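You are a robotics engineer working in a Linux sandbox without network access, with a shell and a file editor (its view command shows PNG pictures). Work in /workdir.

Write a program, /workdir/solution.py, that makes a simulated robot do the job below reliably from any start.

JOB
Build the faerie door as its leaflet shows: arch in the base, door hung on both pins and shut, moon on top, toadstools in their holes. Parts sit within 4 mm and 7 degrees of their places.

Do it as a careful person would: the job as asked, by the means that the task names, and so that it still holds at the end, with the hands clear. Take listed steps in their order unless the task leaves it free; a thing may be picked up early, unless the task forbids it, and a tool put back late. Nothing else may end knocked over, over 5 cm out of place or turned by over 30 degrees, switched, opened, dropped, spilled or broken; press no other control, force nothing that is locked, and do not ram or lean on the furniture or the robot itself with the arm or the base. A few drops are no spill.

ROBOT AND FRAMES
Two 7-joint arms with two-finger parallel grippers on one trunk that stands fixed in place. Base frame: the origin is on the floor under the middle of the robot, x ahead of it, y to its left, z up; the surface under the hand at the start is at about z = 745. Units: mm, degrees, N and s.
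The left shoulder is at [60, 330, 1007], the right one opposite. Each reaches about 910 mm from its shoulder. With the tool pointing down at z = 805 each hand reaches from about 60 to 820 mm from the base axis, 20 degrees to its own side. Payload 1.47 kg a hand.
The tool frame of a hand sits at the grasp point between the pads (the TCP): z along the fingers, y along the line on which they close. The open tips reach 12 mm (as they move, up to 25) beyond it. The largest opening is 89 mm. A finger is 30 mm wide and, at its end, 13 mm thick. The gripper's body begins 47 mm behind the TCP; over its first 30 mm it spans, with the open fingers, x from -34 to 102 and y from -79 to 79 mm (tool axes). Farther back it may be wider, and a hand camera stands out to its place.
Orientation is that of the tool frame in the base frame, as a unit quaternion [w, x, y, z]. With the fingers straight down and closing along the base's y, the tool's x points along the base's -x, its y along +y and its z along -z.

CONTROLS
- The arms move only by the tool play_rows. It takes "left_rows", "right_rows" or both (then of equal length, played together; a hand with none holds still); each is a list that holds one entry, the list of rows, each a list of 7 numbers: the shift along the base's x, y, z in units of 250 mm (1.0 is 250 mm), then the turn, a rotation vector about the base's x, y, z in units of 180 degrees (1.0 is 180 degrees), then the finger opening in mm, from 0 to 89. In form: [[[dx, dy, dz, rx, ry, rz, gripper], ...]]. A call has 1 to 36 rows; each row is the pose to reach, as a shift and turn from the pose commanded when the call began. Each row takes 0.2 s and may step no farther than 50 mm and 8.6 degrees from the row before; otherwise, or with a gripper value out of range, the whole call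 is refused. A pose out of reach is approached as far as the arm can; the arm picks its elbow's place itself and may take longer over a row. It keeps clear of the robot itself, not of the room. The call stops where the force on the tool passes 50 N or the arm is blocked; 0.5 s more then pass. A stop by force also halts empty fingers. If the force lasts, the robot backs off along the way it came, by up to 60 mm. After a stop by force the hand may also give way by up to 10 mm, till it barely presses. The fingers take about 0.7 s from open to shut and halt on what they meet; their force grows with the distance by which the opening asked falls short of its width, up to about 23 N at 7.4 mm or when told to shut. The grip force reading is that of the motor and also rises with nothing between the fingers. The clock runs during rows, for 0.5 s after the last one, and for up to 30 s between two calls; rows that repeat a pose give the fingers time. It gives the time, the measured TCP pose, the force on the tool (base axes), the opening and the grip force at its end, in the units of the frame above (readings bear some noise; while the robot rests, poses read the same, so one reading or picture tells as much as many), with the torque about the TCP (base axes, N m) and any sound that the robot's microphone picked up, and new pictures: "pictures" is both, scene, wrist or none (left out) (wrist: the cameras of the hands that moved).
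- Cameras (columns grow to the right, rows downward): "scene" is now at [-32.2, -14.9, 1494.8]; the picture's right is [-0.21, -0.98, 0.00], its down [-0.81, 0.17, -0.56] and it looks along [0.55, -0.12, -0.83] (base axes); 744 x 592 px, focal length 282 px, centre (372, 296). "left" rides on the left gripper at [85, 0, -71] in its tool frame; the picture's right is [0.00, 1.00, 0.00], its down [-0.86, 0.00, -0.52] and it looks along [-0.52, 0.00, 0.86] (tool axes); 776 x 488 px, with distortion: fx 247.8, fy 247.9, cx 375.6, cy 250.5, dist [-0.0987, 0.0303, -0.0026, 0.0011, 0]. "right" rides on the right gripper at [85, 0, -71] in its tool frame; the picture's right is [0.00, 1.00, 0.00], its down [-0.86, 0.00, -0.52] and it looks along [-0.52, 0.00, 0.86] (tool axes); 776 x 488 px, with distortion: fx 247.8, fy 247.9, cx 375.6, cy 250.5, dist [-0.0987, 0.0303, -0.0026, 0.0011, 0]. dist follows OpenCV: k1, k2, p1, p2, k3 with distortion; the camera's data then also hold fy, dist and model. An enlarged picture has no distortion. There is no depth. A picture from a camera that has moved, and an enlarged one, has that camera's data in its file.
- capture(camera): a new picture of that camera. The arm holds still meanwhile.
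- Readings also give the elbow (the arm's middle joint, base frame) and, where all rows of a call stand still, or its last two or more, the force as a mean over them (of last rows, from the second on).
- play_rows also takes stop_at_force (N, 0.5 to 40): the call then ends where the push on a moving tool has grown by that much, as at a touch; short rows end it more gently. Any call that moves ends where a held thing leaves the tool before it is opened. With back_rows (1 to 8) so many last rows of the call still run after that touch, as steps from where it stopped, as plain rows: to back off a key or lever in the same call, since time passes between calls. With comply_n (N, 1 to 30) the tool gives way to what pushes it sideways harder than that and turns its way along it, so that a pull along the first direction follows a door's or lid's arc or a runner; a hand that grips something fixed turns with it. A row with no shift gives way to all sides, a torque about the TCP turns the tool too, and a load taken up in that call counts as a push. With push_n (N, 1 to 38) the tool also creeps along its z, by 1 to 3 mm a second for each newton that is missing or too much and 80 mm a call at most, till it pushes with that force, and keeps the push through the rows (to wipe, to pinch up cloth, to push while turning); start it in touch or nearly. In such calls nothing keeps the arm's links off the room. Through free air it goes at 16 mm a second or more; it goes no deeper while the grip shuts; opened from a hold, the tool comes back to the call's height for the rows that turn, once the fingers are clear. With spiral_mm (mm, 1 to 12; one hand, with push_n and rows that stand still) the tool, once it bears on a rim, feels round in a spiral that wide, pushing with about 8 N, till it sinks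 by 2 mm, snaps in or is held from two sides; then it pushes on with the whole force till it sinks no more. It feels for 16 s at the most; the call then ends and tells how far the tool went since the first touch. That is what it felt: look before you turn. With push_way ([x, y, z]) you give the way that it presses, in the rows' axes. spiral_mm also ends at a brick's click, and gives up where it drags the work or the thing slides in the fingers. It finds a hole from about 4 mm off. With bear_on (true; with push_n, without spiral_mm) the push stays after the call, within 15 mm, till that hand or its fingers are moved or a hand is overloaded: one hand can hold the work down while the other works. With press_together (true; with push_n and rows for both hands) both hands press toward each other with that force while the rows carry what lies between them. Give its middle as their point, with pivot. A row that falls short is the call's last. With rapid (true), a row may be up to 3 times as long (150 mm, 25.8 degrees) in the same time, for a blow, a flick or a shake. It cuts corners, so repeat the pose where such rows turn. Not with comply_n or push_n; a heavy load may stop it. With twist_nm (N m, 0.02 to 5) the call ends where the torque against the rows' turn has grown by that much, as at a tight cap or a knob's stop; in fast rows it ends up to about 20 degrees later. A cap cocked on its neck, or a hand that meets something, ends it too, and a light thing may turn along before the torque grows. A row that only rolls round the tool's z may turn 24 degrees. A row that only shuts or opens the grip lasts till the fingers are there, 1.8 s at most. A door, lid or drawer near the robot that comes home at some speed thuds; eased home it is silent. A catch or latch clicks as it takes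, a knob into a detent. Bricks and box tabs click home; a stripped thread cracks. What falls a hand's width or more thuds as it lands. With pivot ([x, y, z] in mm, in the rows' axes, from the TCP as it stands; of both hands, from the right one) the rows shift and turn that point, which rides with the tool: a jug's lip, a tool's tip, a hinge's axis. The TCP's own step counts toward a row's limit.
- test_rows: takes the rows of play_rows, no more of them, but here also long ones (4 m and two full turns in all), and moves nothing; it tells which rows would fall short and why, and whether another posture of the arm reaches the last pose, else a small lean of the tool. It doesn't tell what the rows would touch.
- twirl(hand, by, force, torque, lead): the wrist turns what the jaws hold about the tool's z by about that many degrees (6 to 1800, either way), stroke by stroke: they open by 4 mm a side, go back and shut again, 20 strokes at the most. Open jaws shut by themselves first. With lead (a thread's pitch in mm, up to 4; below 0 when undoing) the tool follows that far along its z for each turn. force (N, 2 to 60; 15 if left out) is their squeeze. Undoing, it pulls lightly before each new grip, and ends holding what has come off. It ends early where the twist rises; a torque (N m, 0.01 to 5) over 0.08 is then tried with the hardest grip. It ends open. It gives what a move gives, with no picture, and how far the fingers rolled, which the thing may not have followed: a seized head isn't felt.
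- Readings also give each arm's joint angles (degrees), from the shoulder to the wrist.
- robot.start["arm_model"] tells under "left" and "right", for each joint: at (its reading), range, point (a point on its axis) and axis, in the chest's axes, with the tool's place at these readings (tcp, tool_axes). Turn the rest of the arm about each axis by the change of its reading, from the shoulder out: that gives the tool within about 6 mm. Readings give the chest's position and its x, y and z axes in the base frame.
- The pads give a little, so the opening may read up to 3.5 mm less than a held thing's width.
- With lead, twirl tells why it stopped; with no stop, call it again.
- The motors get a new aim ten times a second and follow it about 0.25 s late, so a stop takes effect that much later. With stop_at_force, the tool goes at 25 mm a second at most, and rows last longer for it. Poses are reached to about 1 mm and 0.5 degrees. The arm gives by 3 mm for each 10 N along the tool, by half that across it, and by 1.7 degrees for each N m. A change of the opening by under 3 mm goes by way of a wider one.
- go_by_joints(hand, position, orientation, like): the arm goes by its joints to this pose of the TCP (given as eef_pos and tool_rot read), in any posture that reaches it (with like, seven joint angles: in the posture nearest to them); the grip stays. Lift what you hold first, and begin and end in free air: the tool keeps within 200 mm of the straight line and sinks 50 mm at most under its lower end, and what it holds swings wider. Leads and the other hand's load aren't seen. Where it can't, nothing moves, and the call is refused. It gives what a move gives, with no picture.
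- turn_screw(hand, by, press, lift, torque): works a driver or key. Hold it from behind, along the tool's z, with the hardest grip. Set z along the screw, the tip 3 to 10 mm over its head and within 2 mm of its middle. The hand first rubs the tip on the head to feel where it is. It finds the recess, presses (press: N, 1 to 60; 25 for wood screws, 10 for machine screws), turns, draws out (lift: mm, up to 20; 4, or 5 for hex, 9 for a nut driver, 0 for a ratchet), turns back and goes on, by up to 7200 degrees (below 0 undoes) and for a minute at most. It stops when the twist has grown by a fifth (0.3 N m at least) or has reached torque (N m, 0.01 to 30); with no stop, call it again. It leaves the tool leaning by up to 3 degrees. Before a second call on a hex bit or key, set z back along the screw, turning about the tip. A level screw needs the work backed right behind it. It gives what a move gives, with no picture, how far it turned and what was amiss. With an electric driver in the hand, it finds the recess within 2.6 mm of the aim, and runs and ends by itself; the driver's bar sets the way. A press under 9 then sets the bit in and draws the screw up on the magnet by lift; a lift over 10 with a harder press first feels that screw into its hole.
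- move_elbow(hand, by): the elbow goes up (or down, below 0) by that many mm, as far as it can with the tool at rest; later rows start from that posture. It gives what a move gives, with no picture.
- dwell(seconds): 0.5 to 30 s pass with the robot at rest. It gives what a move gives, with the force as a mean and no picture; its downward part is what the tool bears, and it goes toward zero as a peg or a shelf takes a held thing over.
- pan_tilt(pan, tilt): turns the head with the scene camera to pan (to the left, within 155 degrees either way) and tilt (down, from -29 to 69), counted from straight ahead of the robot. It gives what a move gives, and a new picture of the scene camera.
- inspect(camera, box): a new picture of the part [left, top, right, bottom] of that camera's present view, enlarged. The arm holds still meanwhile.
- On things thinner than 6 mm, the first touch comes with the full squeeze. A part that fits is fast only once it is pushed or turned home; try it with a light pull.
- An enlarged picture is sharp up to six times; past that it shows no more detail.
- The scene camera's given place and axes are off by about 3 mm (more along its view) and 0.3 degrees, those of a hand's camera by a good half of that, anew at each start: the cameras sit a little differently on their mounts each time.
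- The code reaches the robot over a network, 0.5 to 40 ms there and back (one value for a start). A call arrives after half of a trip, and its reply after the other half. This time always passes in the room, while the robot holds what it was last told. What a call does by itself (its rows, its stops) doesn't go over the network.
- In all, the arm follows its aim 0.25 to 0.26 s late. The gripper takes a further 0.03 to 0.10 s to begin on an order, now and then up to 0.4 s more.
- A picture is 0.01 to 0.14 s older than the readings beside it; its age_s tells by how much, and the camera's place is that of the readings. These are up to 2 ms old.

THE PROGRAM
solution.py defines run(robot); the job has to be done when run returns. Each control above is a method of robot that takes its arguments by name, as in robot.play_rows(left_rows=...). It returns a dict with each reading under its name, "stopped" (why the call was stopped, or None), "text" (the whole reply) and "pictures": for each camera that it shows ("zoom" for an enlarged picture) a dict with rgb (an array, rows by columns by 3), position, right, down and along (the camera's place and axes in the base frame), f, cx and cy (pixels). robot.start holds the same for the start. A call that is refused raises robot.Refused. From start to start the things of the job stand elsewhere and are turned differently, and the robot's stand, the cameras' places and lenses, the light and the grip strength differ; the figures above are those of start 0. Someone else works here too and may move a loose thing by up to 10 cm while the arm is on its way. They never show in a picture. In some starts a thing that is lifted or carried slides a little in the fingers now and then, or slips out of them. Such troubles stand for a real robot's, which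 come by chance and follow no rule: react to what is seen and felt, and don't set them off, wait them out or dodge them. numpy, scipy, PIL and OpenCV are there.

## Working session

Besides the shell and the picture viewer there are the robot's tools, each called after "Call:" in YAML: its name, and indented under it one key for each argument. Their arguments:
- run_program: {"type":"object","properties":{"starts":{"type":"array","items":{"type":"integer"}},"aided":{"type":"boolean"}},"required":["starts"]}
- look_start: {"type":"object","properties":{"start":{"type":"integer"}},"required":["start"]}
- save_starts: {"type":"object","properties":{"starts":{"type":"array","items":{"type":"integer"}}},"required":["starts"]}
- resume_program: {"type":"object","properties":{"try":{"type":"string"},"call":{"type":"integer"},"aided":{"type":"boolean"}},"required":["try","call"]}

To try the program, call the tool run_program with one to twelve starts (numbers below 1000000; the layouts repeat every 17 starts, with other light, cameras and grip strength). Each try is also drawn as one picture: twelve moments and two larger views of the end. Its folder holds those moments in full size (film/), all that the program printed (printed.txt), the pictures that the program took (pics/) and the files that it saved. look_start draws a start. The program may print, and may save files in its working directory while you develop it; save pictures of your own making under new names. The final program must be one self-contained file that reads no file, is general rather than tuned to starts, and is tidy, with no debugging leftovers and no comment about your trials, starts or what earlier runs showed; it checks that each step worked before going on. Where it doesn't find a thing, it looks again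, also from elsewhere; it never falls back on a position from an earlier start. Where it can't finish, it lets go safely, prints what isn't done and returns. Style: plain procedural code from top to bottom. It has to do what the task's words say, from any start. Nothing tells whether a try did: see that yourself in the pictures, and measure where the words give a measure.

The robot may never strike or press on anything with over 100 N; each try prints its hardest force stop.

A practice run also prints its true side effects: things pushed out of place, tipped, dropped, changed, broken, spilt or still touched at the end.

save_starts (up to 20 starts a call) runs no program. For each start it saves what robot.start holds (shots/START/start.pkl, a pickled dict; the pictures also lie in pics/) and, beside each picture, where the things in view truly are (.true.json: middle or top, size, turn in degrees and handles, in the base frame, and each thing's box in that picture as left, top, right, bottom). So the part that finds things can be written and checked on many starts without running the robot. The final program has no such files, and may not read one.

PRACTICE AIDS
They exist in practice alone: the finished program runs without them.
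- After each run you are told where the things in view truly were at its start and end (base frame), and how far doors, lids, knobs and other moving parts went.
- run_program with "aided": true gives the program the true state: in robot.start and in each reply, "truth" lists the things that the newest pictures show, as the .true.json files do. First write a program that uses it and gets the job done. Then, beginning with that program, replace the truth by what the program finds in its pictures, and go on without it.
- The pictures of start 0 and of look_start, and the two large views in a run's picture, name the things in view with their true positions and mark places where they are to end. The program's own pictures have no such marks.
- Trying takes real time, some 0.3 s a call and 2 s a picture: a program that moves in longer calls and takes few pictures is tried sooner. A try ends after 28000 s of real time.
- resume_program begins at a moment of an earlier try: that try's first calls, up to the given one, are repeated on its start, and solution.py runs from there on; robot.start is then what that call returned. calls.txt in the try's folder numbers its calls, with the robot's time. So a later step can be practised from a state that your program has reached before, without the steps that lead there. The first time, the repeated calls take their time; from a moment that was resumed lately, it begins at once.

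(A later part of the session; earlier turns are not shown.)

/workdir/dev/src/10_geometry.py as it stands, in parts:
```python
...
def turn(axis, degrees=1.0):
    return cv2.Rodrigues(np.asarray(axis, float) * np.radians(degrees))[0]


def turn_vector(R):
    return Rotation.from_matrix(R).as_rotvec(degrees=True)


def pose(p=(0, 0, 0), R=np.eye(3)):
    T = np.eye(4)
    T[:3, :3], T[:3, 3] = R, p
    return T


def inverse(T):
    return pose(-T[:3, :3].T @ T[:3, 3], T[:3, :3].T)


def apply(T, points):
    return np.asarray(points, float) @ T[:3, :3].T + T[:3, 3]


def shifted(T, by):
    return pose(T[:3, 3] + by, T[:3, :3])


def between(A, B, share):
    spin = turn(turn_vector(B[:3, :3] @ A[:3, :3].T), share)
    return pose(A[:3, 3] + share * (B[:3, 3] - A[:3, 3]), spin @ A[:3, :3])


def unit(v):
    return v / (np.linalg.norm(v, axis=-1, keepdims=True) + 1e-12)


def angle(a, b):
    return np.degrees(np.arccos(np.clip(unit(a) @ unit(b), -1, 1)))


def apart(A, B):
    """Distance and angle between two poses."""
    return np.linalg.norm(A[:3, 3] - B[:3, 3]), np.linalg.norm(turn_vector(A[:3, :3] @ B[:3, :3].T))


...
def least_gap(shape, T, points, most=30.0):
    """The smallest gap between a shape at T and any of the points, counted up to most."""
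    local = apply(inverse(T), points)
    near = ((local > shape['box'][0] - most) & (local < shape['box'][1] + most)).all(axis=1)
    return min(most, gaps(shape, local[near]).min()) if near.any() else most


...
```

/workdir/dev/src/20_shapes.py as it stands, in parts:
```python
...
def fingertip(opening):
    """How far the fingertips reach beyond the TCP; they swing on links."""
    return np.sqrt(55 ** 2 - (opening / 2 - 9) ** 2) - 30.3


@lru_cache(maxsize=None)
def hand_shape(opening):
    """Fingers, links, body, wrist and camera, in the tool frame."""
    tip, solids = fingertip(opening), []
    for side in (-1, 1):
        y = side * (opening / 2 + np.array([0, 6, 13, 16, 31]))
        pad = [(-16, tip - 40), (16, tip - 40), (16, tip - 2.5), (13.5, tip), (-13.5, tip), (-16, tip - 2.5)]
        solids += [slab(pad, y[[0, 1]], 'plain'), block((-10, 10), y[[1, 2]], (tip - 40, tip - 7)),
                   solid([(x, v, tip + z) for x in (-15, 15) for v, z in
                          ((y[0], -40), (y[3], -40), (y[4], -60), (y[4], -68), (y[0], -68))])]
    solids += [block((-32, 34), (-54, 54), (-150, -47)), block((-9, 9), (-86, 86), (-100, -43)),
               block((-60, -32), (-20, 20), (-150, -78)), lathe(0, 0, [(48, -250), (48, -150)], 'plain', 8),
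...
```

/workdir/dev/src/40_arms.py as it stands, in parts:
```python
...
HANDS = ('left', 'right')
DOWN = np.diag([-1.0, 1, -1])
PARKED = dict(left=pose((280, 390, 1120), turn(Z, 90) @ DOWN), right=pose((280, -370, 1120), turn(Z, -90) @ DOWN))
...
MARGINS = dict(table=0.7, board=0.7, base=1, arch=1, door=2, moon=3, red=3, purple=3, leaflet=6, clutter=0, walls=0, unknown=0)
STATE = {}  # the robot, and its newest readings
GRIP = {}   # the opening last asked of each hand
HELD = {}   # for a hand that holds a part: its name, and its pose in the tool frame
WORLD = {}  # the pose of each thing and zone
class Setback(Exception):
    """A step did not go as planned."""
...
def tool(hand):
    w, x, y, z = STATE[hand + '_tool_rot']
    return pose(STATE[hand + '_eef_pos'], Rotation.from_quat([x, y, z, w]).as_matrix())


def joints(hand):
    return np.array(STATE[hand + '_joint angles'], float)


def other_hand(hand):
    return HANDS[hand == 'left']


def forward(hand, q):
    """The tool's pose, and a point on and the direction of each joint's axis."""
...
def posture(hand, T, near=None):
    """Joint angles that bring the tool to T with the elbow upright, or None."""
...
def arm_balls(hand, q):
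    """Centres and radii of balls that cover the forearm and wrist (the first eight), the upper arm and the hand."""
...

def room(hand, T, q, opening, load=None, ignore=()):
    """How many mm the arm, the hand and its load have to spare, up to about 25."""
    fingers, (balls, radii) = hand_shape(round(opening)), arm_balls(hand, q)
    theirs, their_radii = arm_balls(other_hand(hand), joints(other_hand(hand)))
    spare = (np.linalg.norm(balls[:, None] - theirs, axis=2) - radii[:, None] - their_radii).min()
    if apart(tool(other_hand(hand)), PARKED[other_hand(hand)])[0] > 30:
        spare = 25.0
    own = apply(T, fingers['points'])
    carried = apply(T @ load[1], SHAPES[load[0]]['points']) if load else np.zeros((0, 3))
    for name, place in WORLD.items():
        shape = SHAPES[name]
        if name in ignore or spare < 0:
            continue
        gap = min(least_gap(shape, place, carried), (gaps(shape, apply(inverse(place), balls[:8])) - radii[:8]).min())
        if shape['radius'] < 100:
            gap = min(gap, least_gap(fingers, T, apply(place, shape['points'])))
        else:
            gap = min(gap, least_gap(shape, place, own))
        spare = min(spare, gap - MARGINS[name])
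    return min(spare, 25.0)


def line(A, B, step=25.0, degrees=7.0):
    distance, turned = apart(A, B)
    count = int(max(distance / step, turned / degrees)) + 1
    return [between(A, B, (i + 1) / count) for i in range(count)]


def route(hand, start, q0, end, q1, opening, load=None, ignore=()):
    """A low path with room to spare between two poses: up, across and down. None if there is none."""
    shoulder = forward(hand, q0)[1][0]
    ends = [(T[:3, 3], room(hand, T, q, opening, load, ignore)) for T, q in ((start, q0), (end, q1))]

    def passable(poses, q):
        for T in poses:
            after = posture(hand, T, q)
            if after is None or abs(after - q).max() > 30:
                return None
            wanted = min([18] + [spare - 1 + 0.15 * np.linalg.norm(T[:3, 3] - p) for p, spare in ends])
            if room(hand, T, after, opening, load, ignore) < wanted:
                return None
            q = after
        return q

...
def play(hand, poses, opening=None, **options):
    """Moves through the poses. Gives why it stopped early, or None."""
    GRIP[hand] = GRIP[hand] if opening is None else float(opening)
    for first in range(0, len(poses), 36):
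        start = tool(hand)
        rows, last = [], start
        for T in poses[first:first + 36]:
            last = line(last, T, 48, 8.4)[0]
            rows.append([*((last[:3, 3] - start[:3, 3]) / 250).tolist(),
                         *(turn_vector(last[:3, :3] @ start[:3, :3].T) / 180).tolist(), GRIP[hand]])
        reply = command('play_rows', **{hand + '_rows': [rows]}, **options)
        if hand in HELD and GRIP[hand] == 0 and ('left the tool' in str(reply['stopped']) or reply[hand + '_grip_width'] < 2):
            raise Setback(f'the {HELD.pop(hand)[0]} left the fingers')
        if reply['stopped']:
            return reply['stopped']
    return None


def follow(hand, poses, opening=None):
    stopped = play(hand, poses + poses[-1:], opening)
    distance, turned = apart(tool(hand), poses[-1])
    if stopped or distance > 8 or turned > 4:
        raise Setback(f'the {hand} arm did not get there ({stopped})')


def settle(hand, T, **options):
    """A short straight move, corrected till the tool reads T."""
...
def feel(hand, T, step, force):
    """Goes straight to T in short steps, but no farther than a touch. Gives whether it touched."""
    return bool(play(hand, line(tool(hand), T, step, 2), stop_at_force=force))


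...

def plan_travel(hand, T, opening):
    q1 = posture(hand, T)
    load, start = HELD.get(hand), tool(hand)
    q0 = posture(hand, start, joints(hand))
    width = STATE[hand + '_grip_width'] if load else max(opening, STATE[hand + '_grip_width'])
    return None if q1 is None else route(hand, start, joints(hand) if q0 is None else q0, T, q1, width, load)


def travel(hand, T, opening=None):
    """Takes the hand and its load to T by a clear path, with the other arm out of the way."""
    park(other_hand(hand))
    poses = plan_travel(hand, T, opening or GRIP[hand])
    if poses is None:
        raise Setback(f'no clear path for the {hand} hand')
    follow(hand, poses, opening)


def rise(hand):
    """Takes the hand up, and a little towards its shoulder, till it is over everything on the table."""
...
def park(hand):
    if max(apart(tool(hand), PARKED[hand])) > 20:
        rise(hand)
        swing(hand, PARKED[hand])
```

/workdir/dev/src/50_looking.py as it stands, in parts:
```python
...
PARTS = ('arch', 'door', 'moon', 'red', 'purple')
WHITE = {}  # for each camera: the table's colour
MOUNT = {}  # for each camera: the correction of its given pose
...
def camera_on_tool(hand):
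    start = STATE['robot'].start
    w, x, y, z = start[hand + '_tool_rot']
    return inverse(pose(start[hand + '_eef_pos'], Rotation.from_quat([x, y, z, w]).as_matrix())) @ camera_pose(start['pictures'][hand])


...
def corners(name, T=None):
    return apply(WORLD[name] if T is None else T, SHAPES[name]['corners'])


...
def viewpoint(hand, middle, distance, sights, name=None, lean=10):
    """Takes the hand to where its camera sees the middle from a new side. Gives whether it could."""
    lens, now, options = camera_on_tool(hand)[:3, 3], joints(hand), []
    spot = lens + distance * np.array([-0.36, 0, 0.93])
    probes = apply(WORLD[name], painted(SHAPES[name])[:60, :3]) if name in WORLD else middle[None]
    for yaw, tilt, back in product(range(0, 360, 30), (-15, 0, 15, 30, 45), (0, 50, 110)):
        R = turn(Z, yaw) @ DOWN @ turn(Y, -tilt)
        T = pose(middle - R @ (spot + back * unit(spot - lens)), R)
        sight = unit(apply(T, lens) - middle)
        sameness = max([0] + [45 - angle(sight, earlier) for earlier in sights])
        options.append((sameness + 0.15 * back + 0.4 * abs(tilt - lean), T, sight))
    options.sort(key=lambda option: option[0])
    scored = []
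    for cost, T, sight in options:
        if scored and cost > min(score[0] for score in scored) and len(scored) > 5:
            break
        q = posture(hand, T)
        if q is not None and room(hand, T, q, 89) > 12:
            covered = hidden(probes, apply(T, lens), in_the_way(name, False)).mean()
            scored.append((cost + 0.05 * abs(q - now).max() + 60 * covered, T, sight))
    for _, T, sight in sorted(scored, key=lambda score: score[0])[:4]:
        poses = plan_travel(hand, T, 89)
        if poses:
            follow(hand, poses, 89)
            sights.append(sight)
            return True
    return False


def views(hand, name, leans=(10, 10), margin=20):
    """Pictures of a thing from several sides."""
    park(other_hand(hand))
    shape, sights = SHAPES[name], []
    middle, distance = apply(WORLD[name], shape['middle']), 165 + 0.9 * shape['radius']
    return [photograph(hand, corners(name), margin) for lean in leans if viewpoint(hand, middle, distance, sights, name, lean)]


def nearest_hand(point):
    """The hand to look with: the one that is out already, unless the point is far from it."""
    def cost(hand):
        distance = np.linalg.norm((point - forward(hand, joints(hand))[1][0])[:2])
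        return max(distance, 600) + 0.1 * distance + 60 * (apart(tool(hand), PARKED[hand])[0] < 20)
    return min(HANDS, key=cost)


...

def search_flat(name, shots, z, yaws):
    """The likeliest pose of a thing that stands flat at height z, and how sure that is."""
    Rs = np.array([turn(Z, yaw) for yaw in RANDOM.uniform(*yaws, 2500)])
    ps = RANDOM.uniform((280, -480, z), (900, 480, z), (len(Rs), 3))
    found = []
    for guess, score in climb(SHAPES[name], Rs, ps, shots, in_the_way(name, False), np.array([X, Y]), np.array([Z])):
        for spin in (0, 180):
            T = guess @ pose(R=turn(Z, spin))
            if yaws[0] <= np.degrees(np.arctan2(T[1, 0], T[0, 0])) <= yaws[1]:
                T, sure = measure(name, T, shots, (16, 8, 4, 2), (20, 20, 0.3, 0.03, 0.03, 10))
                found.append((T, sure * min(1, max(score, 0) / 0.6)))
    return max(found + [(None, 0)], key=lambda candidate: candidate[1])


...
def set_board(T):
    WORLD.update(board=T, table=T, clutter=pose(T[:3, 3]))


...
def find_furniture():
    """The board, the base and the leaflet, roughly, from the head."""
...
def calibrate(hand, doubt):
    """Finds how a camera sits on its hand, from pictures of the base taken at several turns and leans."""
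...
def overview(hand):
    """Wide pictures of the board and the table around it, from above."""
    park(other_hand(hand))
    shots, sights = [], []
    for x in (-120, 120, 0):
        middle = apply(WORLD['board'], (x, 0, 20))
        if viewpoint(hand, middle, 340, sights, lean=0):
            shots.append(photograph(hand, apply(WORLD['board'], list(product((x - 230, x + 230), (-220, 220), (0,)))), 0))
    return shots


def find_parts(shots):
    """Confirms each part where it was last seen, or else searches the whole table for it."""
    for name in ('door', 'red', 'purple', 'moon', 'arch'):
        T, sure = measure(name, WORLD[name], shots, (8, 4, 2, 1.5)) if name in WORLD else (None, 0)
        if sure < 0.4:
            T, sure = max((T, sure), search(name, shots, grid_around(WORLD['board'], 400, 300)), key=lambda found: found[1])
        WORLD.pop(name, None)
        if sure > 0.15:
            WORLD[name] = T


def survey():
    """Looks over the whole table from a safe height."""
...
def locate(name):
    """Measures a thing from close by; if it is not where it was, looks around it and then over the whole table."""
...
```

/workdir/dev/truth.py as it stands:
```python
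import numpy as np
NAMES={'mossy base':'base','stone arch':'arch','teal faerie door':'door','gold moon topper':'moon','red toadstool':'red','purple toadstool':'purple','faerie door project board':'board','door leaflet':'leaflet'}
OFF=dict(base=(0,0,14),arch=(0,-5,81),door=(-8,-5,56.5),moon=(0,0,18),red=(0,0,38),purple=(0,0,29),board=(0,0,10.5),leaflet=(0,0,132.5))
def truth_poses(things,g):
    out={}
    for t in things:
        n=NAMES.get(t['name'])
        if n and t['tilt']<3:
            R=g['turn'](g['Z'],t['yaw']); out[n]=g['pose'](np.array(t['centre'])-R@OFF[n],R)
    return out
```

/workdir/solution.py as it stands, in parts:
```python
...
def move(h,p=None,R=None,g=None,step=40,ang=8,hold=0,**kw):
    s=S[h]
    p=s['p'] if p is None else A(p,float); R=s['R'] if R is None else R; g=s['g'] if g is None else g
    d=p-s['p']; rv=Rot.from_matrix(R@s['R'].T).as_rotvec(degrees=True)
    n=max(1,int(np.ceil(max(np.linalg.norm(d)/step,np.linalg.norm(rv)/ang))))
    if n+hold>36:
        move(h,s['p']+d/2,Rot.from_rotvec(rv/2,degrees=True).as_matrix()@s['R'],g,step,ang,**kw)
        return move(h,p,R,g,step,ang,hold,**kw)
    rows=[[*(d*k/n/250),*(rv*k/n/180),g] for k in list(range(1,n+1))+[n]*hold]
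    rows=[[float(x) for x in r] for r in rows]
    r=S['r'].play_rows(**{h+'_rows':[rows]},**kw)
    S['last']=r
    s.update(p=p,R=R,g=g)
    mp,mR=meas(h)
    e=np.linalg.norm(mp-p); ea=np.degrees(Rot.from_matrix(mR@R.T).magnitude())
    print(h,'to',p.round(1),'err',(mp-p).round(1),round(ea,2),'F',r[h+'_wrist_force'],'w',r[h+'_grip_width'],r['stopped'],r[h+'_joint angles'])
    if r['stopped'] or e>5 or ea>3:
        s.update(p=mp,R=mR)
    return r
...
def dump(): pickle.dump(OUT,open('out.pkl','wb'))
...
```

```bash
cd /workdir && python3 - <<'E'
p='dev/src/40_arms.py';s=open(p).read()
a=s.index("def room(");b=s.index("    own = apply(T, fingers['points'])")
s=s[:a]+'''@lru_cache(maxsize=None)
def parked_balls(hand):
    return arm_balls(hand, posture(hand, PARKED[hand]))


def room(hand, T, q, opening, load=None, ignore=(), extra=0):
    """How many mm the arm, the hand and its load have to spare, up to 25. Loose parts get an extra margin."""
    fingers, (balls, radii) = hand_shape(round(opening)), arm_balls(hand, q)
    theirs, their_radii = parked_balls(other_hand(hand))
    spare = (np.linalg.norm(balls[:, None] - theirs, axis=2) - radii[:, None] - their_radii).min()
'''+s[b:]
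s=s.replace("spare = min(spare, gap - MARGINS[name])","spare = min(spare, gap - MARGINS[name] - extra * (name in ('moon', 'red', 'purple')))")
s=s.replace("""def plan_travel(hand, T, opening):
    q1 = posture(hand, T)
    load, start = HELD.get(hand), tool(hand)
    q0 = posture(hand, start, joints(hand))
    width = STATE[hand + '_grip_width'] if load else max(opening, STATE[hand + '_grip_width'])
    return None if q1 is None else route(hand, start, joints(hand) if q0 is None else q0, T, q1, width, load)


def travel(hand, T, opening=None):
    \"\"\"Takes the hand and its load to T by a clear path, with the other arm out of the way.\"\"\"
    park(other_hand(hand))
    poses = plan_travel(hand, T, opening or GRIP[hand])
    if poses is None:
        raise Setback(f'no clear path for the {hand} hand')
    follow(hand, poses, opening)
""","""def travel(hand, T, opening=89):
    \"\"\"Takes the hand and its load to T, with the other arm out of the way. Gives whether there was a clear path.\"\"\"
    park(other_hand(hand))
    start, load = tool(hand), HELD.get(hand)
    q0, q1 = posture(hand, start, joints(hand)), posture(hand, T)
    width = STATE[hand + '_grip_width'] if load else opening
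    poses = q1 is not None and route(hand, start, joints(hand) if q0 is None else q0, T, q1, width, load)
    if poses:
        follow(hand, poses, None if load else opening)
    return bool(poses)
""")
s=s.replace("def route(hand, start, q0, end, q1, opening, load=None, ignore=()):","def route(hand, start, q0, end, q1, opening, load=None):").replace("room(hand, T, q, opening, load, ignore)","room(hand, T, q, opening, load)").replace("room(hand, T, after, opening, load, ignore)","room(hand, T, after, opening, load)")
open(p,'w').write(s)
p='dev/src/50_looking.py';s=open(p).read()
s=s.replace("""        poses = plan_travel(hand, T, 89)
        if poses:
            follow(hand, poses, 89)
            sights""","""        if travel(hand, T):
            sights""").replace("room(hand, T, q, 89) > 12","room(hand, T, q, 89, HELD.get(hand)) > 12")
s=s.replace("""    park(other_hand(hand))
    shape, sights""","""    shape, sights""").replace("""    park(other_hand(hand))
    shots, sights""","""    shots, sights""")
s=s.replace("""    for name in ('door', 'red', 'purple', 'moon', 'arch'):
        T, sure""","""    for name in ('door', 'red', 'purple', 'moon', 'arch'):
        if any(name == held for held, _ in HELD.values()):
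            continue
        T, sure""")
open(p,'w').write(s)
E
cat > dev/src/60_planning.py <<'E'


# ---------------------------------------------------------------- choosing grasps and places

# Ways to hold each part: the middle between the pads, the closing axis, the width, how far the tips best reach
# past the middle, how far the hand may lean about that axis from over the part's top, and a cost.
GRIPS = dict(arch=[((0, 0, 139), Y, 16, 24, 40, 0), ((45, 0, 80), X, 22, 7, 180, 10), ((-45, 0, 80), X, 22, 7, 180, 15)],
             door=[((0, 0, 98), Y, 6, 18, 40, 0), ((0, 0, 47), X, 74, 4, 180, 10)],
             moon=[((0, 0, 7), Y, 14, 4, 120, 0), ((0, 0, 22), Y, 11, 10, 180, 6), ((0, 0, 30), X, 40, 18, 180, 6)],
             red=[((0, 0, 62.7), X, 48, 16, 180, 0)], purple=[((0, 0, 48), X, 36, 16, 180, 0)])
FREE_SPOTS = [(-30, -70), (20, -20), (30, -90), (-30, 10), (130, -35), (-130, -105), (0, 70), (130, 50)]


@lru_cache(maxsize=None)
def grasps(name):
    """All tool poses in a part's frame that put enough of the pads on it."""
    found, skin = [], SHAPES[name]['skin']
    for grip, (middle, axis, width, best_depth, most_lean, cost) in enumerate(GRIPS[name]):
        side, tip = (skin[:, :3] - middle) @ axis, fingertip(width)
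        touch = (abs(abs(side) - width / 2) < 0.8) & (np.sign(side) * (skin[:, 3:6] @ axis) > 0.8)
        variants = []
        for lean, depth, aside in product(range(-most_lean, most_lean + 1, 10), np.array([1, 0.7, 0.5, 0.35, 0.2, 0]) * best_depth,
                                          (0, -5, 5, -10, 10)):
            R = turn(axis, lean) @ np.array([np.cross(axis, -Z), axis, -Z]).T
            T = pose(middle + R @ (aside, 0, depth - tip), R)
            x, _, z = apply(inverse(T), skin[touch, :3]).T
            covered = ((abs(x) < 15) & (z < tip - 0.7) & (z > tip - 37)).sum()
            variants.append((T, covered, lean, 0.3 * (best_depth - depth + abs(aside))))
        most = max(covered for _, covered, _, _ in variants)
        for (T, covered, lean, penalty), spin in product(variants, (0, 180)):
            T = T @ pose(R=turn(Z, spin))
            hinges_unseen = name in ('arch', 'door') and T[0, 0] > 0.5
            if covered > 0.25 * most:
                found.append(dict(T=T, width=width, kind=(grip, lean, spin),
                                  cost=cost + penalty + 30 * (1 - covered / most) + 12 * hinges_unseen))
    return sorted(found, key=lambda grasp: grasp['cost'])


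def hung(degrees):
    """The door on its pins and opened so far, in the arch's frame."""
    return pose(HINGE_ON_ARCH, turn(Z, -degrees)) @ pose(-HINGE_ON_DOOR)


def place(host, seat, depth, aside=(0, 0, 0), cost=0):
    """A part's seat in a host's frame. It is lowered by depth, after coming in from aside."""
    return dict(host=host, seat=seat, depth=depth, aside=np.array(aside, float), cost=cost)


def homes(name):
    """Where the leaflet has each part."""
    if name == 'arch':
        return [place('base', pose((0, 32, 12)), 16)]
    if name == 'door':
        return [place('arch', hung(a), 15.5, (0, -20, 0), 0.1 * abs(a - 70)) for a in range(50, 111, 10)]
    if name == 'moon':
        return [place('arch', pose((0, 0, 150.3), turn(Z, spin)), 11.5) for spin in (0, 180)]
    hole = (68, -26, 12) if name == 'red' else (-73.9, -28, 12)
    return [place('base', pose(hole, turn(Z, spin)), 16) for spin in range(0, 360, 20)]


def on_board(name, lean):
    """Free spots on the board for a part that leans so far."""
    R = turn(X, lean)
    middle, lowest = R @ SHAPES[name]['middle'], (SHAPES[name]['corners'] @ R.T)[:, 2].min()
    return [place('board', pose((*spot, 9), turn(Z, spin)) @ pose((-middle[0], -middle[1], -lowest), R), 0, cost=i)
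            for i, spot in enumerate(FREE_SPOTS) for spin in range(0, 360, 45)]


def stands(name):
    """Where a part can stand upright, to be taken anew."""
    if name == 'moon':
        return on_board(name, 0)
    spot = dict(arch=(-130, 70, 9), door=(-130, -40, 9), red=(100, -95.2, 9), purple=(170, -95.2, 9))[name]
    return [place('board', pose(spot, turn(Z, spin)), 12) for spin in range(0, 360, 20 if 'round' in SHAPES[name] else 180)]


def beds(name):
    """Where a part can lie."""
    return on_board(name, 74 if 'round' in SHAPES[name] else -90)


def raised(goal, height, aside=0):
    """A part's pose at a height over the mouth of its seat."""
    return WORLD[goal['host']] @ shifted(goal['seat'], Z * (goal['depth'] + height) + aside * goal['aside'])


def clear_of(name, grasp):
    """The tool's pose in the part's frame when drawn back till the fingers are clear of it."""
    x, _, z = apply(inverse(grasp), SHAPES[name]['points']).T
    return grasp @ pose((0, 0, z[abs(x) < 25].min() - 45))


def opened(width):
    return min(89, width + 14)


def reaches(hand, poses, opening, **options):
    """Joint angles at the last pose, if the arm can pass through all with room to spare; else None."""
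    q = None
    for T in poses:
        q = posture(hand, T, q)
        if q is None or room(hand, T, q, opening, **options) < 0:
            return None
    return q


def fits_hand(name, grasp):
    """Whether nothing but the pads would touch the part."""
    points, width = apply(inverse(grasp['T']), SHAPES[name]['points']), grasp['width']
    return all(least_gap(hand_shape(round(opening)), pose((0, 0, -back)), points) > least
               for opening, back, least in ((width + 2, 0, 0.5), (opened(width), 0, 2), (opened(width), 20, 2)))


def can_take(hand, name, T, grasp, **options):
    at, clear = T @ grasp['T'], T @ clear_of(name, grasp['T'])
    options['ignore'] = (*options.get('ignore', ()), name)
    return (reaches(hand, [at, between(at, clear, 0.4), clear], opened(grasp['width']), **options) is not None
            and reaches(hand, [at, shifted(at, 25 * Z)], grasp['width'], **options) is not None)


def can_put(hand, name, grasp, goal, **options):
    seat, load = raised(goal, -goal['depth']), (name, inverse(grasp['T']))
    if not can_take(hand, name, seat, grasp, **options):
        return False
    ignore = (name, *options.pop('ignore', ()))
    return (reaches(hand, [seat @ grasp['T']], grasp['width'], load=load, ignore=(*ignore, goal['host']), **options) is not None
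            and reaches(hand, [raised(goal, h, a) @ grasp['T'] for h, a in ((5, 0), (5, 1), (22, 1))], grasp['width'],
                        load=load, ignore=ignore, **options) is not None)


def lean_cost(tools):
    lean = np.degrees(np.arccos(np.clip(-tools[..., 2, 2], -1, 1)))
    return np.where(lean < 82, 0.3 * lean + 0.006 * lean ** 2, np.inf)


def lowest_tip(T, width):
    tips = [(x, y * (width / 2 + 6), fingertip(width) - z) for x, z in ((-16, 2.5), (-13.5, 0), (13.5, 0), (16, 2.5)) for y in (-1, 1)]
    return apply(T, tips)[:, 2].min()


def same_poses(name):
    """The poses in which a part would look just as it does."""
    T = WORLD[name]
    if 'round' not in SHAPES[name]:
        return [T]
    level = unit(np.cross(Z, T[:3, 2]))
    T = pose(T[:3, 3], np.array([level, np.cross(T[:3, 2], level), T[:3, 2]]).T) if angle(T[:3, 2], Z) > 1 else T
    return [T @ pose(R=turn(Z, spin)) for spin in range(0, 180, 15)]


def plan_move(name, goals, tried, **options):
    """The easiest hand and grasp that take a part from where it is to one of the goals, or None."""
    floor, seats = corners(name)[:, 2].min(), np.array([raised(goal, -goal['depth']) for goal in goals])
    mouth = seats[0, 2, 3] + goals[0]['depth'] if seats[0, 2, 2] > 0.9 else WORLD['board'][2, 3] + 9
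    takes, costs = [], []
    for T in same_poses(name):
        kinds = []
        for number, grasp in enumerate(grasps(name)):
            at, there = T @ grasp['T'], seats @ grasp['T']
            if (at[2, 2] > -0.3 or there[0, 2, 2] > -0.1 or kinds.count(grasp['kind']) > 1
                    or lowest_tip(at, grasp['width']) < floor + 0.8 or lowest_tip(there[0], grasp['width']) < mouth + 1.5):
                continue
            kinds.append(grasp['kind'])
            turning = np.degrees(np.arccos(np.clip((there[:, :3, :3] * at[:3, :3]).sum(axis=(1, 2)) / 2 - 0.5, -1, 1)))
            for hand in HANDS:
                takes.append((hand, T, number))
                costs.append(grasp['cost'] + lean_cost(at) + lean_cost(there) + 0.02 * turning + [goal['cost'] for goal in goals]
                             + 6 * (hand != nearest_hand(seats[0, :3, 3])) + 8 * tried.count((hand, grasp['kind'])))
    costs, good_takes, good_puts, routes = np.reshape(costs, (-1, len(goals))), {}, {}, 0
    for take, put in zip(*np.unravel_index(np.argsort(costs, axis=None), costs.shape)):
        hand, T, number = takes[take]
        grasp, goal = grasps(name)[number], goals[put]
        if not np.isfinite(costs[take, put]) or len(good_takes) + len(good_puts) > 2000 or routes > 8:
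            break
        if take not in good_takes and good_puts.get((hand, number, put), True):
            good_takes[take] = fits_hand(name, grasp) and can_take(hand, name, T, grasp, **options)
        if good_takes.get(take) and (hand, number, put) not in good_puts:
            good_puts[hand, number, put] = can_put(hand, name, grasp, goal, **options)
        if good_takes.get(take) and good_puts[hand, number, put]:
            start, end = shifted(T, 25 * Z) @ grasp['T'], raised(goal, 22, 1) @ grasp['T']
            q0, q1, now, routes = posture(hand, start), posture(hand, end), WORLD.pop(name), routes + 1
            path = q0 is not None and q1 is not None and route(hand, start, q0, end, q1, grasp['width'], (name, inverse(grasp['T'])))
            WORLD[name] = T if path else now
            if path:
                return hand, grasp, goal
    return None


def choose_move(name, tried):
    """Straight home if that can be done; else to where the part can be taken in a better way."""
    upside_down = WORLD[name][2, 2] < -0.3
    for options in (dict(extra=6), dict(), dict(ignore=('clutter',))):
        for goals in (homes(name), stands(name)) + (beds(name),) * bool(upside_down):
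            goals = [goal for goal in goals if not sits(name, WORLD[name], goal)]
            plan = goals and plan_move(name, goals, tried, **options)
            if plan:
                return plan
    return None


def sits(name, T, goal):
    """Whether a part at T is in a goal's seat."""
    seat = raised(goal, -goal['depth'])
    distance, turned = apart(T, seat)
    return distance < 2.5 and (angle(T[:3, 2], seat[:3, 2]) < 5.5 if 'round' in SHAPES[name] else turned < 4.5)


def door_angle():
    """How far the door stands open, or None if it is not down on both pins."""
    door = inverse(WORLD['arch']) @ WORLD['door']
    rings = apply(door, HINGE_ON_DOOR + np.outer((22, 72), Z)) - HINGE_ON_ARCH - np.outer((22, 72), Z)
    return -np.degrees(np.arctan2(door[1, 0], door[0, 0])) if np.linalg.norm(rings, axis=1).max() < 2.5 else None


def at_home(name):
    if name not in WORLD or homes(name)[0]['host'] not in WORLD:
        return False
    return door_angle() is not None if name == 'door' else any(sits(name, WORLD[name], goal) for goal in homes(name))
E
cat > dev/src/70_job.py <<'E'


# ---------------------------------------------------------------- handling parts

NUDGES = [(0, 0), (0, 0), (1.3, 0), (-1.3, 0), (0, 1.3), (0, -1.3), (2.5, 0), (-2.5, 0)]


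def set_grip(hand, opening):
    play(hand, [tool(hand)] * 6, opening)


def take(hand, name, grasp):
    """Checks from just over the part that it is still there, then grips and lifts it."""
    clear = clear_of(name, grasp['T'])
    if not travel(hand, WORLD[name] @ clear, opened(grasp['width'])):
        raise Setback(f'there is no clear path to the {name}')
    T, sure = measure(name, WORLD[name], [photograph(hand, corners(name))], (4, 2, 1), (2, 2, 0.3, 0.3, 0.3, 1))
    if sure < 0.25 or np.linalg.norm(corners(name, T) - corners(name), axis=1).max() > 4:
        raise Setback(f'the {name} is not where it was')
    WORLD[name] = T
    settle(hand, T @ clear @ pose((0, 0, 10)))
    if feel(hand, T @ grasp['T'], 3, 4):
        settle(hand, tool(hand) @ pose((0, 0, -1)))
    else:
        settle(hand, T @ grasp['T'], stop_at_force=4)
    if apart(tool(hand), T @ grasp['T'])[0] < 4:
        set_grip(hand, 0)
    if abs(STATE[hand + '_grip_width'] - grasp['width'] + 1) > 4:
        set_grip(hand, opened(grasp['width']))
        follow(hand, line(tool(hand), T @ clear, 8))
        raise Setback(f'the fingers did not close on the {name}')
    offset = (inverse(tool(hand)) @ WORLD.pop(name) @ grasp['T'])[:3, 3]
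    HELD[hand] = name, shifted(inverse(grasp['T']), offset * (1, 0, 1))
    follow(hand, line(tool(hand), shifted(tool(hand), 25 * Z), 4))


def measure_hold(hand):
    """Sees how the part sits in the fingers now; it may have slid or turned between the pads."""
    name, hold = HELD[hand]
    frame, shape = tool(hand), SHAPES[name]
    shots = [photograph(hand, corners(name, frame @ hold), 15)]
    doubt = (6, 0.7, 6, 3 if 'round' in shape else 0.7, 5, 0.7)
    down, pads = unit(-frame[2, :3] * (1, 0, 1)), pose((0, 0, 12))
    found = []
    for slide, spin in product((0, 6, 13), (0, -7, 7)):
        guess = frame @ shifted(pads, slide * down) @ pose(R=turn(Y, spin)) @ inverse(pads) @ hold
        T, sure = measure(name, guess, shots, (5, 2.5, 1.2, 1), doubt, frame[:3, :3])
        found.append((sure - 0.002 * sum(apart(T, frame @ hold)), T))
    sure, T = max(found, key=lambda candidate: candidate[0])
    if sure > 0.2:
        HELD[hand] = name, inverse(frame) @ T
    return HELD[hand][1]


def measure_host(hand, host):
    """Sees whether the thing that the part goes into is still in its place, and just where."""
    near = corners(host) if host != 'board' else apply(tool(hand) @ HELD[hand][1], list(product((-130, 130), (-130, 130), (0,))))
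    T, sure = measure(host, WORLD[host], [photograph(hand, near, 8)], (4, 2, 1), (1, 1, 0.1, 0.05, 0.05, 0.5))
    if sure > 0.2:
        WORLD[host] = T
    return sure > 0.2


def line_up(hand, goal, height, aside=0):
    """Brings the part over its seat, looking again after each large correction."""
    for _ in range(3):
        over = raised(goal, height, aside) @ inverse(measure_hold(hand))
        distance, turned = apart(tool(hand), over)
        if turned > 3:
            settle(hand, raised(goal, max(height, 12), aside) @ inverse(HELD[hand][1]), stop_at_force=5)
        settle(hand, over, stop_at_force=5)
        if distance < 2 and turned < 1.5:
            return


def lower(hand, goal):
    """Lowers the part into its seat by touch. Gives whether it went in."""
    up = WORLD[goal['host']][:3, 2]
    for nudge in NUDGES:
        line_up(hand, goal, 4)
        aside, hold = WORLD[goal['host']][:3, :2] @ nudge, inverse(HELD[hand][1])
        top, seat = (shifted(raised(goal, height), aside) @ hold for height in (4, -goal['depth']))
        if any(nudge):
            settle(hand, top, stop_at_force=5)
        feel(hand, shifted(seat, -2.5 * up), 1.3, 3)
        left = (tool(hand)[:3, 3] - seat[:3, 3]) @ up
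        if 2 < left < goal['depth'] - 4:
            feel(hand, shifted(tool(hand), -(left + 2) * up), 1, 7)
            left = (tool(hand)[:3, 3] - seat[:3, 3]) @ up
        if left < max(3, goal['depth'] - 7):
            settle(hand, shifted(tool(hand), 0.5 * up))
            return True
        play(hand, line(tool(hand), shifted(tool(hand), (top[:3, 3] - tool(hand)[:3, 3]) @ up * up), 3))
    return False


def let_go(hand):
    name, hold = HELD.pop(hand)
    WORLD[name] = tool(hand) @ hold
    set_grip(hand, opened(STATE[hand + '_grip_width']))
    follow(hand, line(tool(hand), WORLD[name] @ clear_of(name, inverse(hold)), 8))


def put(hand, goal):
    """Carries the held part to a goal and seats it there."""
    name, host = HELD[hand][0], goal['host']
    for _ in range(3):
        if not travel(hand, raised(goal, 22, 1) @ inverse(HELD[hand][1])):
            raise Setback(f'there is no clear path for the {name}')
        if measure_host(hand, host):
            break
        locate(host)
    if goal['aside'].any():
        line_up(hand, goal, 4, 1)
    else:
        line_up(hand, goal, 10)
    if not lower(hand, goal):
        follow(hand, line(tool(hand), raised(goal, 5, 1) @ inverse(HELD[hand][1]), 4))
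        raise Setback(f'the {name} does not go in')
    let_go(hand)


def put_down(hand):
    """Frees the hand safely: the part goes back to a stand or onto the board, or else straight down."""
    name, hold = HELD[hand]
    grasp = dict(T=inverse(hold), width=STATE[hand + '_grip_width'])
    goals = sorted(stands(name) + beds(name), key=lambda goal: lean_cost(raised(goal, 0) @ grasp['T']) + goal['cost'])
    goal = next((goal for goal in goals if can_put(hand, name, grasp, goal)), None)
    try:
        if goal:
            put(hand, goal)
    finally:
        if hand in HELD:
            height = corners(name, tool(hand) @ HELD[hand][1])[:, 2].min() - WORLD['table'][2, 3]
            feel(hand, shifted(tool(hand), -height * Z), 3, 4)
            let_go(hand)


def shut_door():
    """Eases the door shut with the edge of the closed fingers."""
    start, fingers = door_angle(), hand_shape(0)['corners']
    for away, along, spin in product((10, 25, 40), (0, 20, -20), (90, -90)):
        R = turn(X, away) @ turn(Y, along) @ turn(Z, spin) @ DOWN
        tips = fingers[fingers[:, 2] > 10] @ R.T
        contact = pose((5 - tips[:, 0].mean(), -2.9 - tips[:, 1].max(), 88 - tips[:, 2].min()), R)
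        sweep = [WORLD['arch'] @ hung(a) @ contact for a in np.r_[np.arange(start + 12, 12, -4), np.arange(12, -1, -1.5)]]
        back = WORLD['arch'] @ hung(12) @ contact
        coming, going = ([shifted(T, height * Z) for height in (45, 22, 0)] for T in (sweep[0], back))
        for hand in sorted(HANDS, key=lambda hand: hand != nearest_hand(back[:3, 3])):
            if (reaches(hand, coming, 0) is not None and reaches(hand, sweep[::2] + going[::-1], 0, ignore=('door',)) is not None
                    and abs(posture(hand, sweep[0]) - posture(hand, back)).max() < 170 and travel(hand, coming[0], 0)):
                play(hand, line(coming[0], sweep[0], 5), stop_at_force=5) or play(hand, sweep, stop_at_force=4)
                WORLD['door'] = WORLD['arch'] @ hung(0)
                away = tool(hand)[:3, 3] - 10 * WORLD['arch'][:3, 1]
                follow(hand, line(tool(hand), pose(away, tool(hand)[:3, :3]), 4) + line(pose(away, tool(hand)[:3, :3]), pose(away + 45 * Z, tool(hand)[:3, :3]), 10))
                return
    raise Setback('no hand can reach the front of the door')


# ---------------------------------------------------------------- the job

def done(name):
    return at_home(name) and (name != 'door' or abs(door_angle()) < 3)


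def clear_around(name):
    """Stands the nearest loose part aside."""
    loose = [n for n in PARTS if n != name and n in WORLD and not at_home(n) and not any(sits(n, WORLD[n], g) for g in stands(n))]
    spots = np.array([WORLD[name][:3, 3], raised(homes(name)[0], 0)[:3, 3]])
    for other in sorted(loose, key=lambda n: np.linalg.norm(spots - WORLD[n][:3, 3], axis=1).min()):
        locate(other)
        plan = plan_move(other, stands(other), [])
        if plan:
            take(plan[0], other, plan[1])
            return put(plan[0], plan[2])
    raise Setback(f'there is no way to move the {name}')


def recover():
    for hand in HANDS:
        try:
            if hand in HELD:
                put_down(hand)
            rise(hand)
        except Setback as setback:
            print(setback)


def fit_part(name):
    """Does one step of the leaflet, and looks at the result. Gives whether it is done."""
    tried = []
    for _ in range(14):
        try:
            locate(name)
            if done(name):
                return True
            if at_home(name):
                shut_door()
                continue
            plan = choose_move(name, tried)
            if plan is None:
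                clear_around(name)
                continue
            hand, grasp, goal = plan
            take(hand, name, grasp)
            put(hand, goal)
        except Setback as setback:
            print(f'{name}: {setback}')
            recover()
    return False


def prepare():
    """Parks the arms, finds everything and calibrates the cameras."""
    WORLD.update(table=pose((480, -40, 745)), walls=pose())
    for hand in sorted(HANDS, key=lambda hand: apart(tool(hand), PARKED[hand])[0]):
        park(hand)
    find_furniture()
    WORLD['unknown'] = WORLD['table']
    near = nearest_hand(WORLD['base'][:3, 3])
    calibrate(near, (20,) * 6)
    calibrate(other_hand(near), (0.05,) * 3 + (0.02,) * 3)
    set_board(shifted(WORLD['board'], Z * (WORLD['base'][2, 3] - 9 - WORLD['board'][2, 3])))
    WORLD.update({name: raised(stands(name)[0], -12) for name in ('arch', 'door')})
    survey()


def unfinished():
    """A last look at the whole; gives the parts that are not as the leaflet shows."""
    shots = views(nearest_hand(WORLD['arch'][:3, 3]), 'arch', (25, 25, 25), 60)
    doubtful = []
    for name in PARTS:
        T, sure = measure(name, WORLD[name], shots, (4, 2, 1.5), (3,) * 6)
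        WORLD[name] = T if sure > 0.3 else WORLD[name]
        if sure <= 0.3 or not done(name):
            doubtful.append(name)
    return doubtful


def run(robot):
    STATE.update(robot.start, robot=robot)
    GRIP.update(left=89.0, right=89.0)
    MOUNT.update(left=pose(), right=pose(), scene=pose())
    left = list(PARTS)
    try:
        prepare()
        while left and fit_part(left[0]):
            left.pop(0)
        if not left:
            left = [name for name in unfinished() if not fit_part(name)]
        for hand in HANDS:
            park(hand)
    except Setback as setback:
        print(setback)
        recover()
    print('Not done: ' + ', '.join(left) if left else 'The faerie door is built.')
E
cat > dev/src/90_dev.py <<'E'


# ======== development logging
import time as _time, pickle as _pickle, os as _os, json as _json, traceback as _tb
_LOG = open('log.txt', 'w', buffering=1)
_os.makedirs('shots', exist_ok=True)
_D = dict(calls=0, depth=0, n=0, t0=_time.time())
np.set_printoptions(suppress=True, precision=1, linewidth=200)
def _d(x):
    if isinstance(x, np.ndarray) and x.shape == (4, 4):
        return f"<{x[0,3]:.1f},{x[1,3]:.1f},{x[2,3]:.1f} yaw{np.degrees(np.arctan2(x[1,0],x[0,0])):.1f} z({x[0,2]:.3f},{x[1,2]:.3f},{x[2,2]:.2f})>"
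    if isinstance(x, dict):
        if 'rgb' in x: return f"#{x.get('n')}"
        if 'kind' in x: return f"grasp{x['kind']}c{x['cost']:.0f}{_d(x['T'])}"
        if 'host' in x: return f"goal({x['host']}{_d(x['seat'])})"
        return '{' + ','.join(f'{k}={_d(v)}' for k, v in list(x.items())[:3]) + '}' if 'planes' not in x else 'shape'
    if isinstance(x, (list, tuple)): return '[' + ','.join(_d(v) for v in x[:6]) + (f'..{len(x)}' if len(x) > 6 else '') + ']'
    if isinstance(x, np.ndarray): return str(x) if x.size < 8 else f'arr{x.shape}'
    if isinstance(x, float): return f'{x:.2f}'
    return str(x)
def _log(*a): print(f"{_D['calls']:3d} {_time.time()-_D['t0']:4.0f}s " + ' ' * _D['depth'], *a, file=_LOG)
def _wrap(name, enter=True, nargs=3):
    f = globals()[name]
    def g(*a, **k):
        if enter: _log(name, *[_d(x) for x in a[:nargs]], k or '')
        _D['depth'] += 1; t = _time.time()
        try: r = f(*a, **k)
        except Setback as e:
            _log('!!', name, e); raise
        finally: _D['depth'] -= 1
        if not enter: _log(name, *[_d(x) for x in a[:nargs]], '->', _d(r), f'({_time.time()-t:.1f}s)')
        elif r is not None: _log(name, '->', _d(r))
        return r
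    globals()[name] = g
for _n in 'take put lower let_go put_down shut_door locate survey calibrate clear_around fit_part unfinished recover line_up'.split(): _wrap(_n, nargs=3)
for _n in 'search search_flat plan_move door_angle'.split(): _wrap(_n, False, 1)
_route = route
def route(*a, **k):
    t = _time.time(); r = _route(*a, **k)
    if r is None or _time.time() - t > 1.5: _log('route', _d(a[1]), _d(a[3]), r and len(r), f'{_time.time()-t:.1f}s')
    return r
_OFF = dict(base=(0,0,14),arch=(0,-6.3,81),door=(-8,-5,56.5),moon=(0,0,18),red=(0,0,38),purple=(0,0,29),board=(0,0,10.5),leaflet=(0,0,132.5))
_NAMES = {'mossy base':'base','stone arch':'arch','teal faerie door':'door','gold moon topper':'moon','red toadstool':'red','purple toadstool':'purple','faerie door project board':'board','door leaflet':'leaflet'}
def _truth(name, T):
    for t in _D.get('truth') or ():
        if _NAMES.get(t['name']) == name and T is not None:
            return f"ERR{apply(T,_OFF[name])-t['centre']} tilt{angle(T[:3,2],Z):.1f}/{t['tilt']} yaw{(np.degrees(np.arctan2(T[1,0],T[0,0]))-t['yaw']+180)%360-180:.1f}"
    return ''
_measure = measure
def measure(name, T, shots, *a, **k):
    r = _measure(name, T, shots, *a, **k)
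    import sys
    who = sys._getframe(1).f_code.co_name
    if who not in ('search', 'measure_hold', 'search_flat'):
        _log('measure', name, _d(shots), _d(r[0]), f'sure {r[1]:.2f} moved {np.array(apart(T, r[0]))}', _truth(name, r[0]))
        _pickle.dump((name, r[0], [s['n'] for s in shots], dict(WORLD)), open('fits.pkl', 'ab'))
    _D.setdefault('sures', []).append(round(r[1], 2))
    return r
_hold = measure_hold
def measure_hold(hand):
    name, G = HELD[hand]; _D['sures'] = []
    r = _hold(hand)
    _log('hold', name, f"#{_D['n']}", 'shift', r[:3,3]-G[:3,3], 'turn', turn_vector(r[:3,:3]@G[:3,:3].T), _D['sures'], _truth(name, tool(hand) @ r))
    _pickle.dump((name, tool(hand) @ r, [_D['n']], dict(WORLD)), open('fits.pkl', 'ab'))
    return r
_photograph = photograph
def photograph(camera, *a, **k):
    s = _photograph(camera, *a, **k); _D['n'] += 1; s['n'] = _D['n']
    _pickle.dump(dict(jpg=cv2.imencode('.png', _D['raw'])[1], white=WHITE[camera], camera=s['camera'], f=s['f'], centre=s['centre'], cam=camera, mount=MOUNT[camera],
                      hands=[(round(STATE[h + '_grip_width']), tool(h)) for h in HANDS], world=dict(WORLD), held=dict(HELD), truth=_D.get('truth')), open(f"shots/{s['n']}.pkl", 'wb'))
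    if camera != 'scene':
        e = apart(s['camera'] @ inverse(MOUNT[camera]), tool(camera) @ camera_on_tool(camera))
        if e[0] > .5 or e[1] > .2: _log('camera lag', np.array(e))
    return s
_command = command
def command(control, **k):
    _D['calls'] += 1
    r = _command(control, **k)
    if control == 'inspect':
        _D['raw'] = r['pictures']['zoom']['rgb']; _D['truth'] = r.get('truth')
    if 'heard' in r.get('text', ''): _log('HEARD', r['text'][r['text'].index('heard'):][:60].split('\n')[0])
    return r
_play = play
def play(hand, poses, opening=None, **k):
    r = _play(hand, poses, opening, **k)
    q = joints(hand); e = tool(hand)[:3,3] - poses[-1][:3,3]
    _log('play', hand[0], len(poses), _d(poses[-1]), 'e', e, f'{apart(tool(hand), poses[-1])[1]:.1f}', 'F', np.array(STATE[hand + '_wrist_force']), 'w', STATE[hand + '_grip_width'], 'q', q.round().astype(int), k.get('stop_at_force', ''), r or '')
    return r
_run = run
def run(robot):
    try: _run(robot)
    except Exception:
        _tb.print_exc(file=_LOG); print(_tb.format_exc()[-900:])
    _log('mounts', {c: (M[:3,3], turn_vector(M[:3,:3]).round(2).tolist()) for c, M in MOUNT.items()})
    print('calls', _D['calls'], 'pics', _D['n'], 'clock', STATE.get('clock'), 'real', round(_time.time() - _D['t0']))
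E
cat > dev/mk.sh <<'E'
#!/bin/bash
cd /workdir
if [ "$1" = final ]; then cat dev/src/[1-7]*.py > solution.py; else cat dev/src/[1-9]*.py "$@" > solution.py; fi
python3 -m py_compile solution.py && wc -l solution.py
E
chmod +x dev/mk.sh; dev/mk.sh; mkdir -p /tmp/w; cd /tmp/w; python3 - <<'E'
import time,pickle
t=time.time();exec(open('/workdir/solution.py').read());print(time.time()-t)
st=pickle.load(open('/workdir/shots/3/start.pkl','rb'))
STATE.update(st)
for h in HANDS:
    print(apart(forward(h,joints(h))[0],tool(h)));t=time.time();print(posture(h,PARKED[h]),time.time()-t)
    print(arm_balls(h,posture(h,PARKED[h]))[0])
for n in PARTS:
    t=time.time();g=grasps(n);print(n,len(g),time.time()-t,_d(g[0]))
import json,sys
sys.path.insert(0,'/workdir/dev');from truth import *
for s in range(17):
    th=sum([json.load(open(f'/workdir/shots/{s}/pics/000_{c}.true.json'))['things'] for c in ('scene','left','right')],[])
    WORLD.clear();WORLD.update(truth_poses(th,globals()));set_board(WORLD['board']);WORLD['walls']=pose()
    out=[]
    for n in PARTS:
        if n not in WORLD: continue
        t=time.time();p=choose_move(n,[])
        out.append(f"{n}:{p and (p[0][0],p[1]['kind'],p[2]['host'])} {time.time()-t:.1f}")
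        WORLD[n]=raised(homes(n)[0],-homes(n)[0]['depth']) if n!='door' else WORLD['arch']@hung(0)
    print(s,*out)
E
```

```text
1608 solution.py
3.3593995571136475
(np.float64(0.39788802335417084), np.float64(0.06386528687201645))
[ -15.2  -46.9    0.   129.5   -0.    97.4 -105.2] 0.00432586669921875
[[-111.9  283.4 1245.4]
 [ -48.3  300.7 1269.6]
 [  15.4  318.  1293.8]
 [  79.   335.3 1318.1]
 [ 142.6  352.6 1342.3]
 [ 206.2  369.9 1366.5]
 [ 279.5  389.9 1384.8]
 [ 279.6  389.9 1319.8]
 [  60.   330.1 1006.9]
 [ -26.   306.8 1126.1]
 [ 279.6  389.9 1209.8]
 [ 279.6  314.9 1209.8]
 [ 279.6  389.9 1129.8]]
(np.float64(0.6083871071067818), np.float64(0.08585349427921093))
[ -10.4  -47.8    0.   129.9   -0.    97.9 -100.4] 0.003787517547607422
[[-118.6 -297.2 1242.7]
 [ -53.9 -309.  1267.5]
 [  10.7 -320.8 1292.2]
 [  75.3 -332.6 1317. ]
 [ 140.  -344.4 1341.8]
 [ 204.6 -356.2 1366.5]
 [ 279.5 -369.9 1384.7]
 [ 279.5 -369.9 1319.7]
 [  60.2 -329.9 1006.9]
 [ -29.2 -313.5 1124.8]
 [ 279.5 -369.9 1209.7]
 [ 279.5 -294.9 1209.7]
 [ 279.5 -369.9 1129.7]]
arch 4704 0.5923657417297363 grasp(0, 40, 0)c1<0.4,0.0,139.5 yaw180.0 z(-0.643,0.000,-0.77)>
door 2440 0.25982666015625 grasp(0, 40, 0)c3<7.9,0.0,99.7 yaw180.0 z(-0.643,0.000,-0.77)>
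moon 5760 0.5342502593994141 grasp(0, -100, 0)c0<-20.3,0.0,3.4 yaw0.0 z(0.985,0.000,0.17)>
red 2090 0.18770265579223633 grasp(0, -180, 0)c0<0.0,0.0,56.1 yaw-90.0 z(0.000,-0.000,1.00)>
purple 2020 0.18929672241210938 grasp(0, -180, 0)c0<0.0,0.0,40.0 yaw-90.0 z(0.000,-0.000,1.00)>
0 arch:('r', (0, 0, 0), 'base') 1.0 door:('l', (0, 0, 0), 'board') 10.0 moon:('r', (2, 0, 0), 'arch') 0.8 red:('l', (0, 0, 0), 'board') 15.7 purple:('l', (0, -10, 180), 'board') 38.0
1 arch:('r', (0, 0, 0), 'base') 0.6 door:('r', (0, 0, 0), 'arch') 0.5 moon:('l', (2, 0, 180), 'arch') 0.7 red:('r', (0, 0, 180), 'base') 2.1 purple:('l', (0, 0, 180), 'base') 2.4
2 arch:('r', (0, 0, 0), 'base') 0.5 door:('r', (0, 0, 0), 'arch') 0.2 moon:('r', (2, 0, 180), 'arch') 0.5 red:('l', (0, 50, 0), 'base') 19.7 purple:('r', (0, 0, 180), 'base') 3.2
3 arch:('r', (0, 0, 0), 'base') 0.7 door:('r', (0, 0, 0), 'arch') 0.4 moon:('l', (2, 0, 180), 'arch') 1.0 red:('l', (0, 0, 180), 'base') 2.2 purple:('r', (0, 0, 0), 'base') 3.2
4 arch:('l', (0, 0, 0), 'base') 1.0 door:('r', (0, 0, 0), 'arch') 0.8 moon:('r', (2, 0, 0), 'arch') 0.7 red:('r', (0, 0, 0), 'base') 1.9 purple:('l', (0, 0, 180), 'base') 1.5
5 arch:('r', (0, 0, 0), 'base') 0.6 door:('r', (0, 0, 0), 'arch') 0.5 red:('r', (0, 0, 180), 'base') 3.4 purple:('r', (0, 0, 180), 'base') 1.9
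6 arch:('r', (0, 0, 0), 'base') 0.6 door:('r', (0, 0, 0), 'arch') 0.3 purple:('l', (0, 0, 0), 'base') 2.2
7 arch:('l', (0, 0, 0), 'base') 2.2 door:('l', (0, 0, 0), 'board') 8.4 moon:('r', (2, 0, 180), 'arch') 0.9 red:('r', (0, 0, 180), 'base') 3.0 purple:('r', (0, -10, 0), 'base') 6.7
8 arch:('r', (0, 0, 0), 'base') 0.9 door:('r', (0, 0, 0), 'arch') 0.4 moon:('r', (2, 0, 0), 'arch') 0.6 red:('r', (0, 0, 180), 'base') 2.8 purple:('r', (0, -20, 0), 'base') 7.0
9 arch:('l', (0, -20, 0), 'base') 2.3 door:('r', (0, 0, 0), 'arch') 1.1 moon:('r', (2, 0, 0), 'arch') 1.0 red:('r', (0, 0, 0), 'base') 1.9 purple:('l', (0, 0, 0), 'base') 3.6
10 arch:('r', (0, 0, 0), 'base') 1.1 door:('r', (0, 0, 0), 'arch') 1.4 moon:('r', (2, 0, 0), 'arch') 1.0 red:('r', (0, -20, 180), 'base') 13.2 purple:('l', (0, -10, 180), 'base') 5.9
11 arch:('r', (0, 0, 0), 'base') 0.8 door:('r', (0, 0, 0), 'arch') 0.6 moon:('r', (2, 0, 180), 'arch') 0.8 red:('r', (0, 70, 0), 'base') 16.8 purple:('r', (0, 0, 180), 'base') 2.5
12 arch:('r', (0, 0, 0), 'base') 0.8 door:('r', (0, 0, 0), 'arch') 0.8 moon:('r', (2, 0, 0), 'arch') 1.0 red:('l', (0, 10, 180), 'base') 7.5 purple:('r', (0, 10, 180), 'base') 2.9
13 arch:('r', (0, 0, 0), 'base') 0.8 door:('r', (0, 0, 0), 'arch') 0.6 moon:('r', (2, 0, 180), 'arch') 1.3 red:('r', (0, 0, 0), 'base') 2.8 purple:('l', (0, -10, 0), 'base') 88.8
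14 arch:('r', (0, 0, 0), 'base') 1.6 door:('r', (0, 0, 0), 'arch') 1.0 moon:('l', (2, 0, 180), 'arch') 1.4 red:('r', (0, 0, 0), 'base') 3.3 purple:('r', (0, 0, 0), 'base') 2.3
15 arch:('r', (0, 0, 0), 'base') 1.0 door:('r', (0, 0, 0), 'arch') 0.5 moon:('r', (2, 0, 180), 'arch') 1.2 purple:('l', (0, 0, 0), 'base') 4.2
16 arch:('r', (0, 0, 0), 'base') 0.9 door:('r', (0, 0, 0), 'arch') 0.5 moon:('r', (2, -50, 180), 'arch') 2.6 red:('l', (0, 0, 0), 'base') 2.9 purple:('l', (0, 10, 0), 'base') 5.3
```

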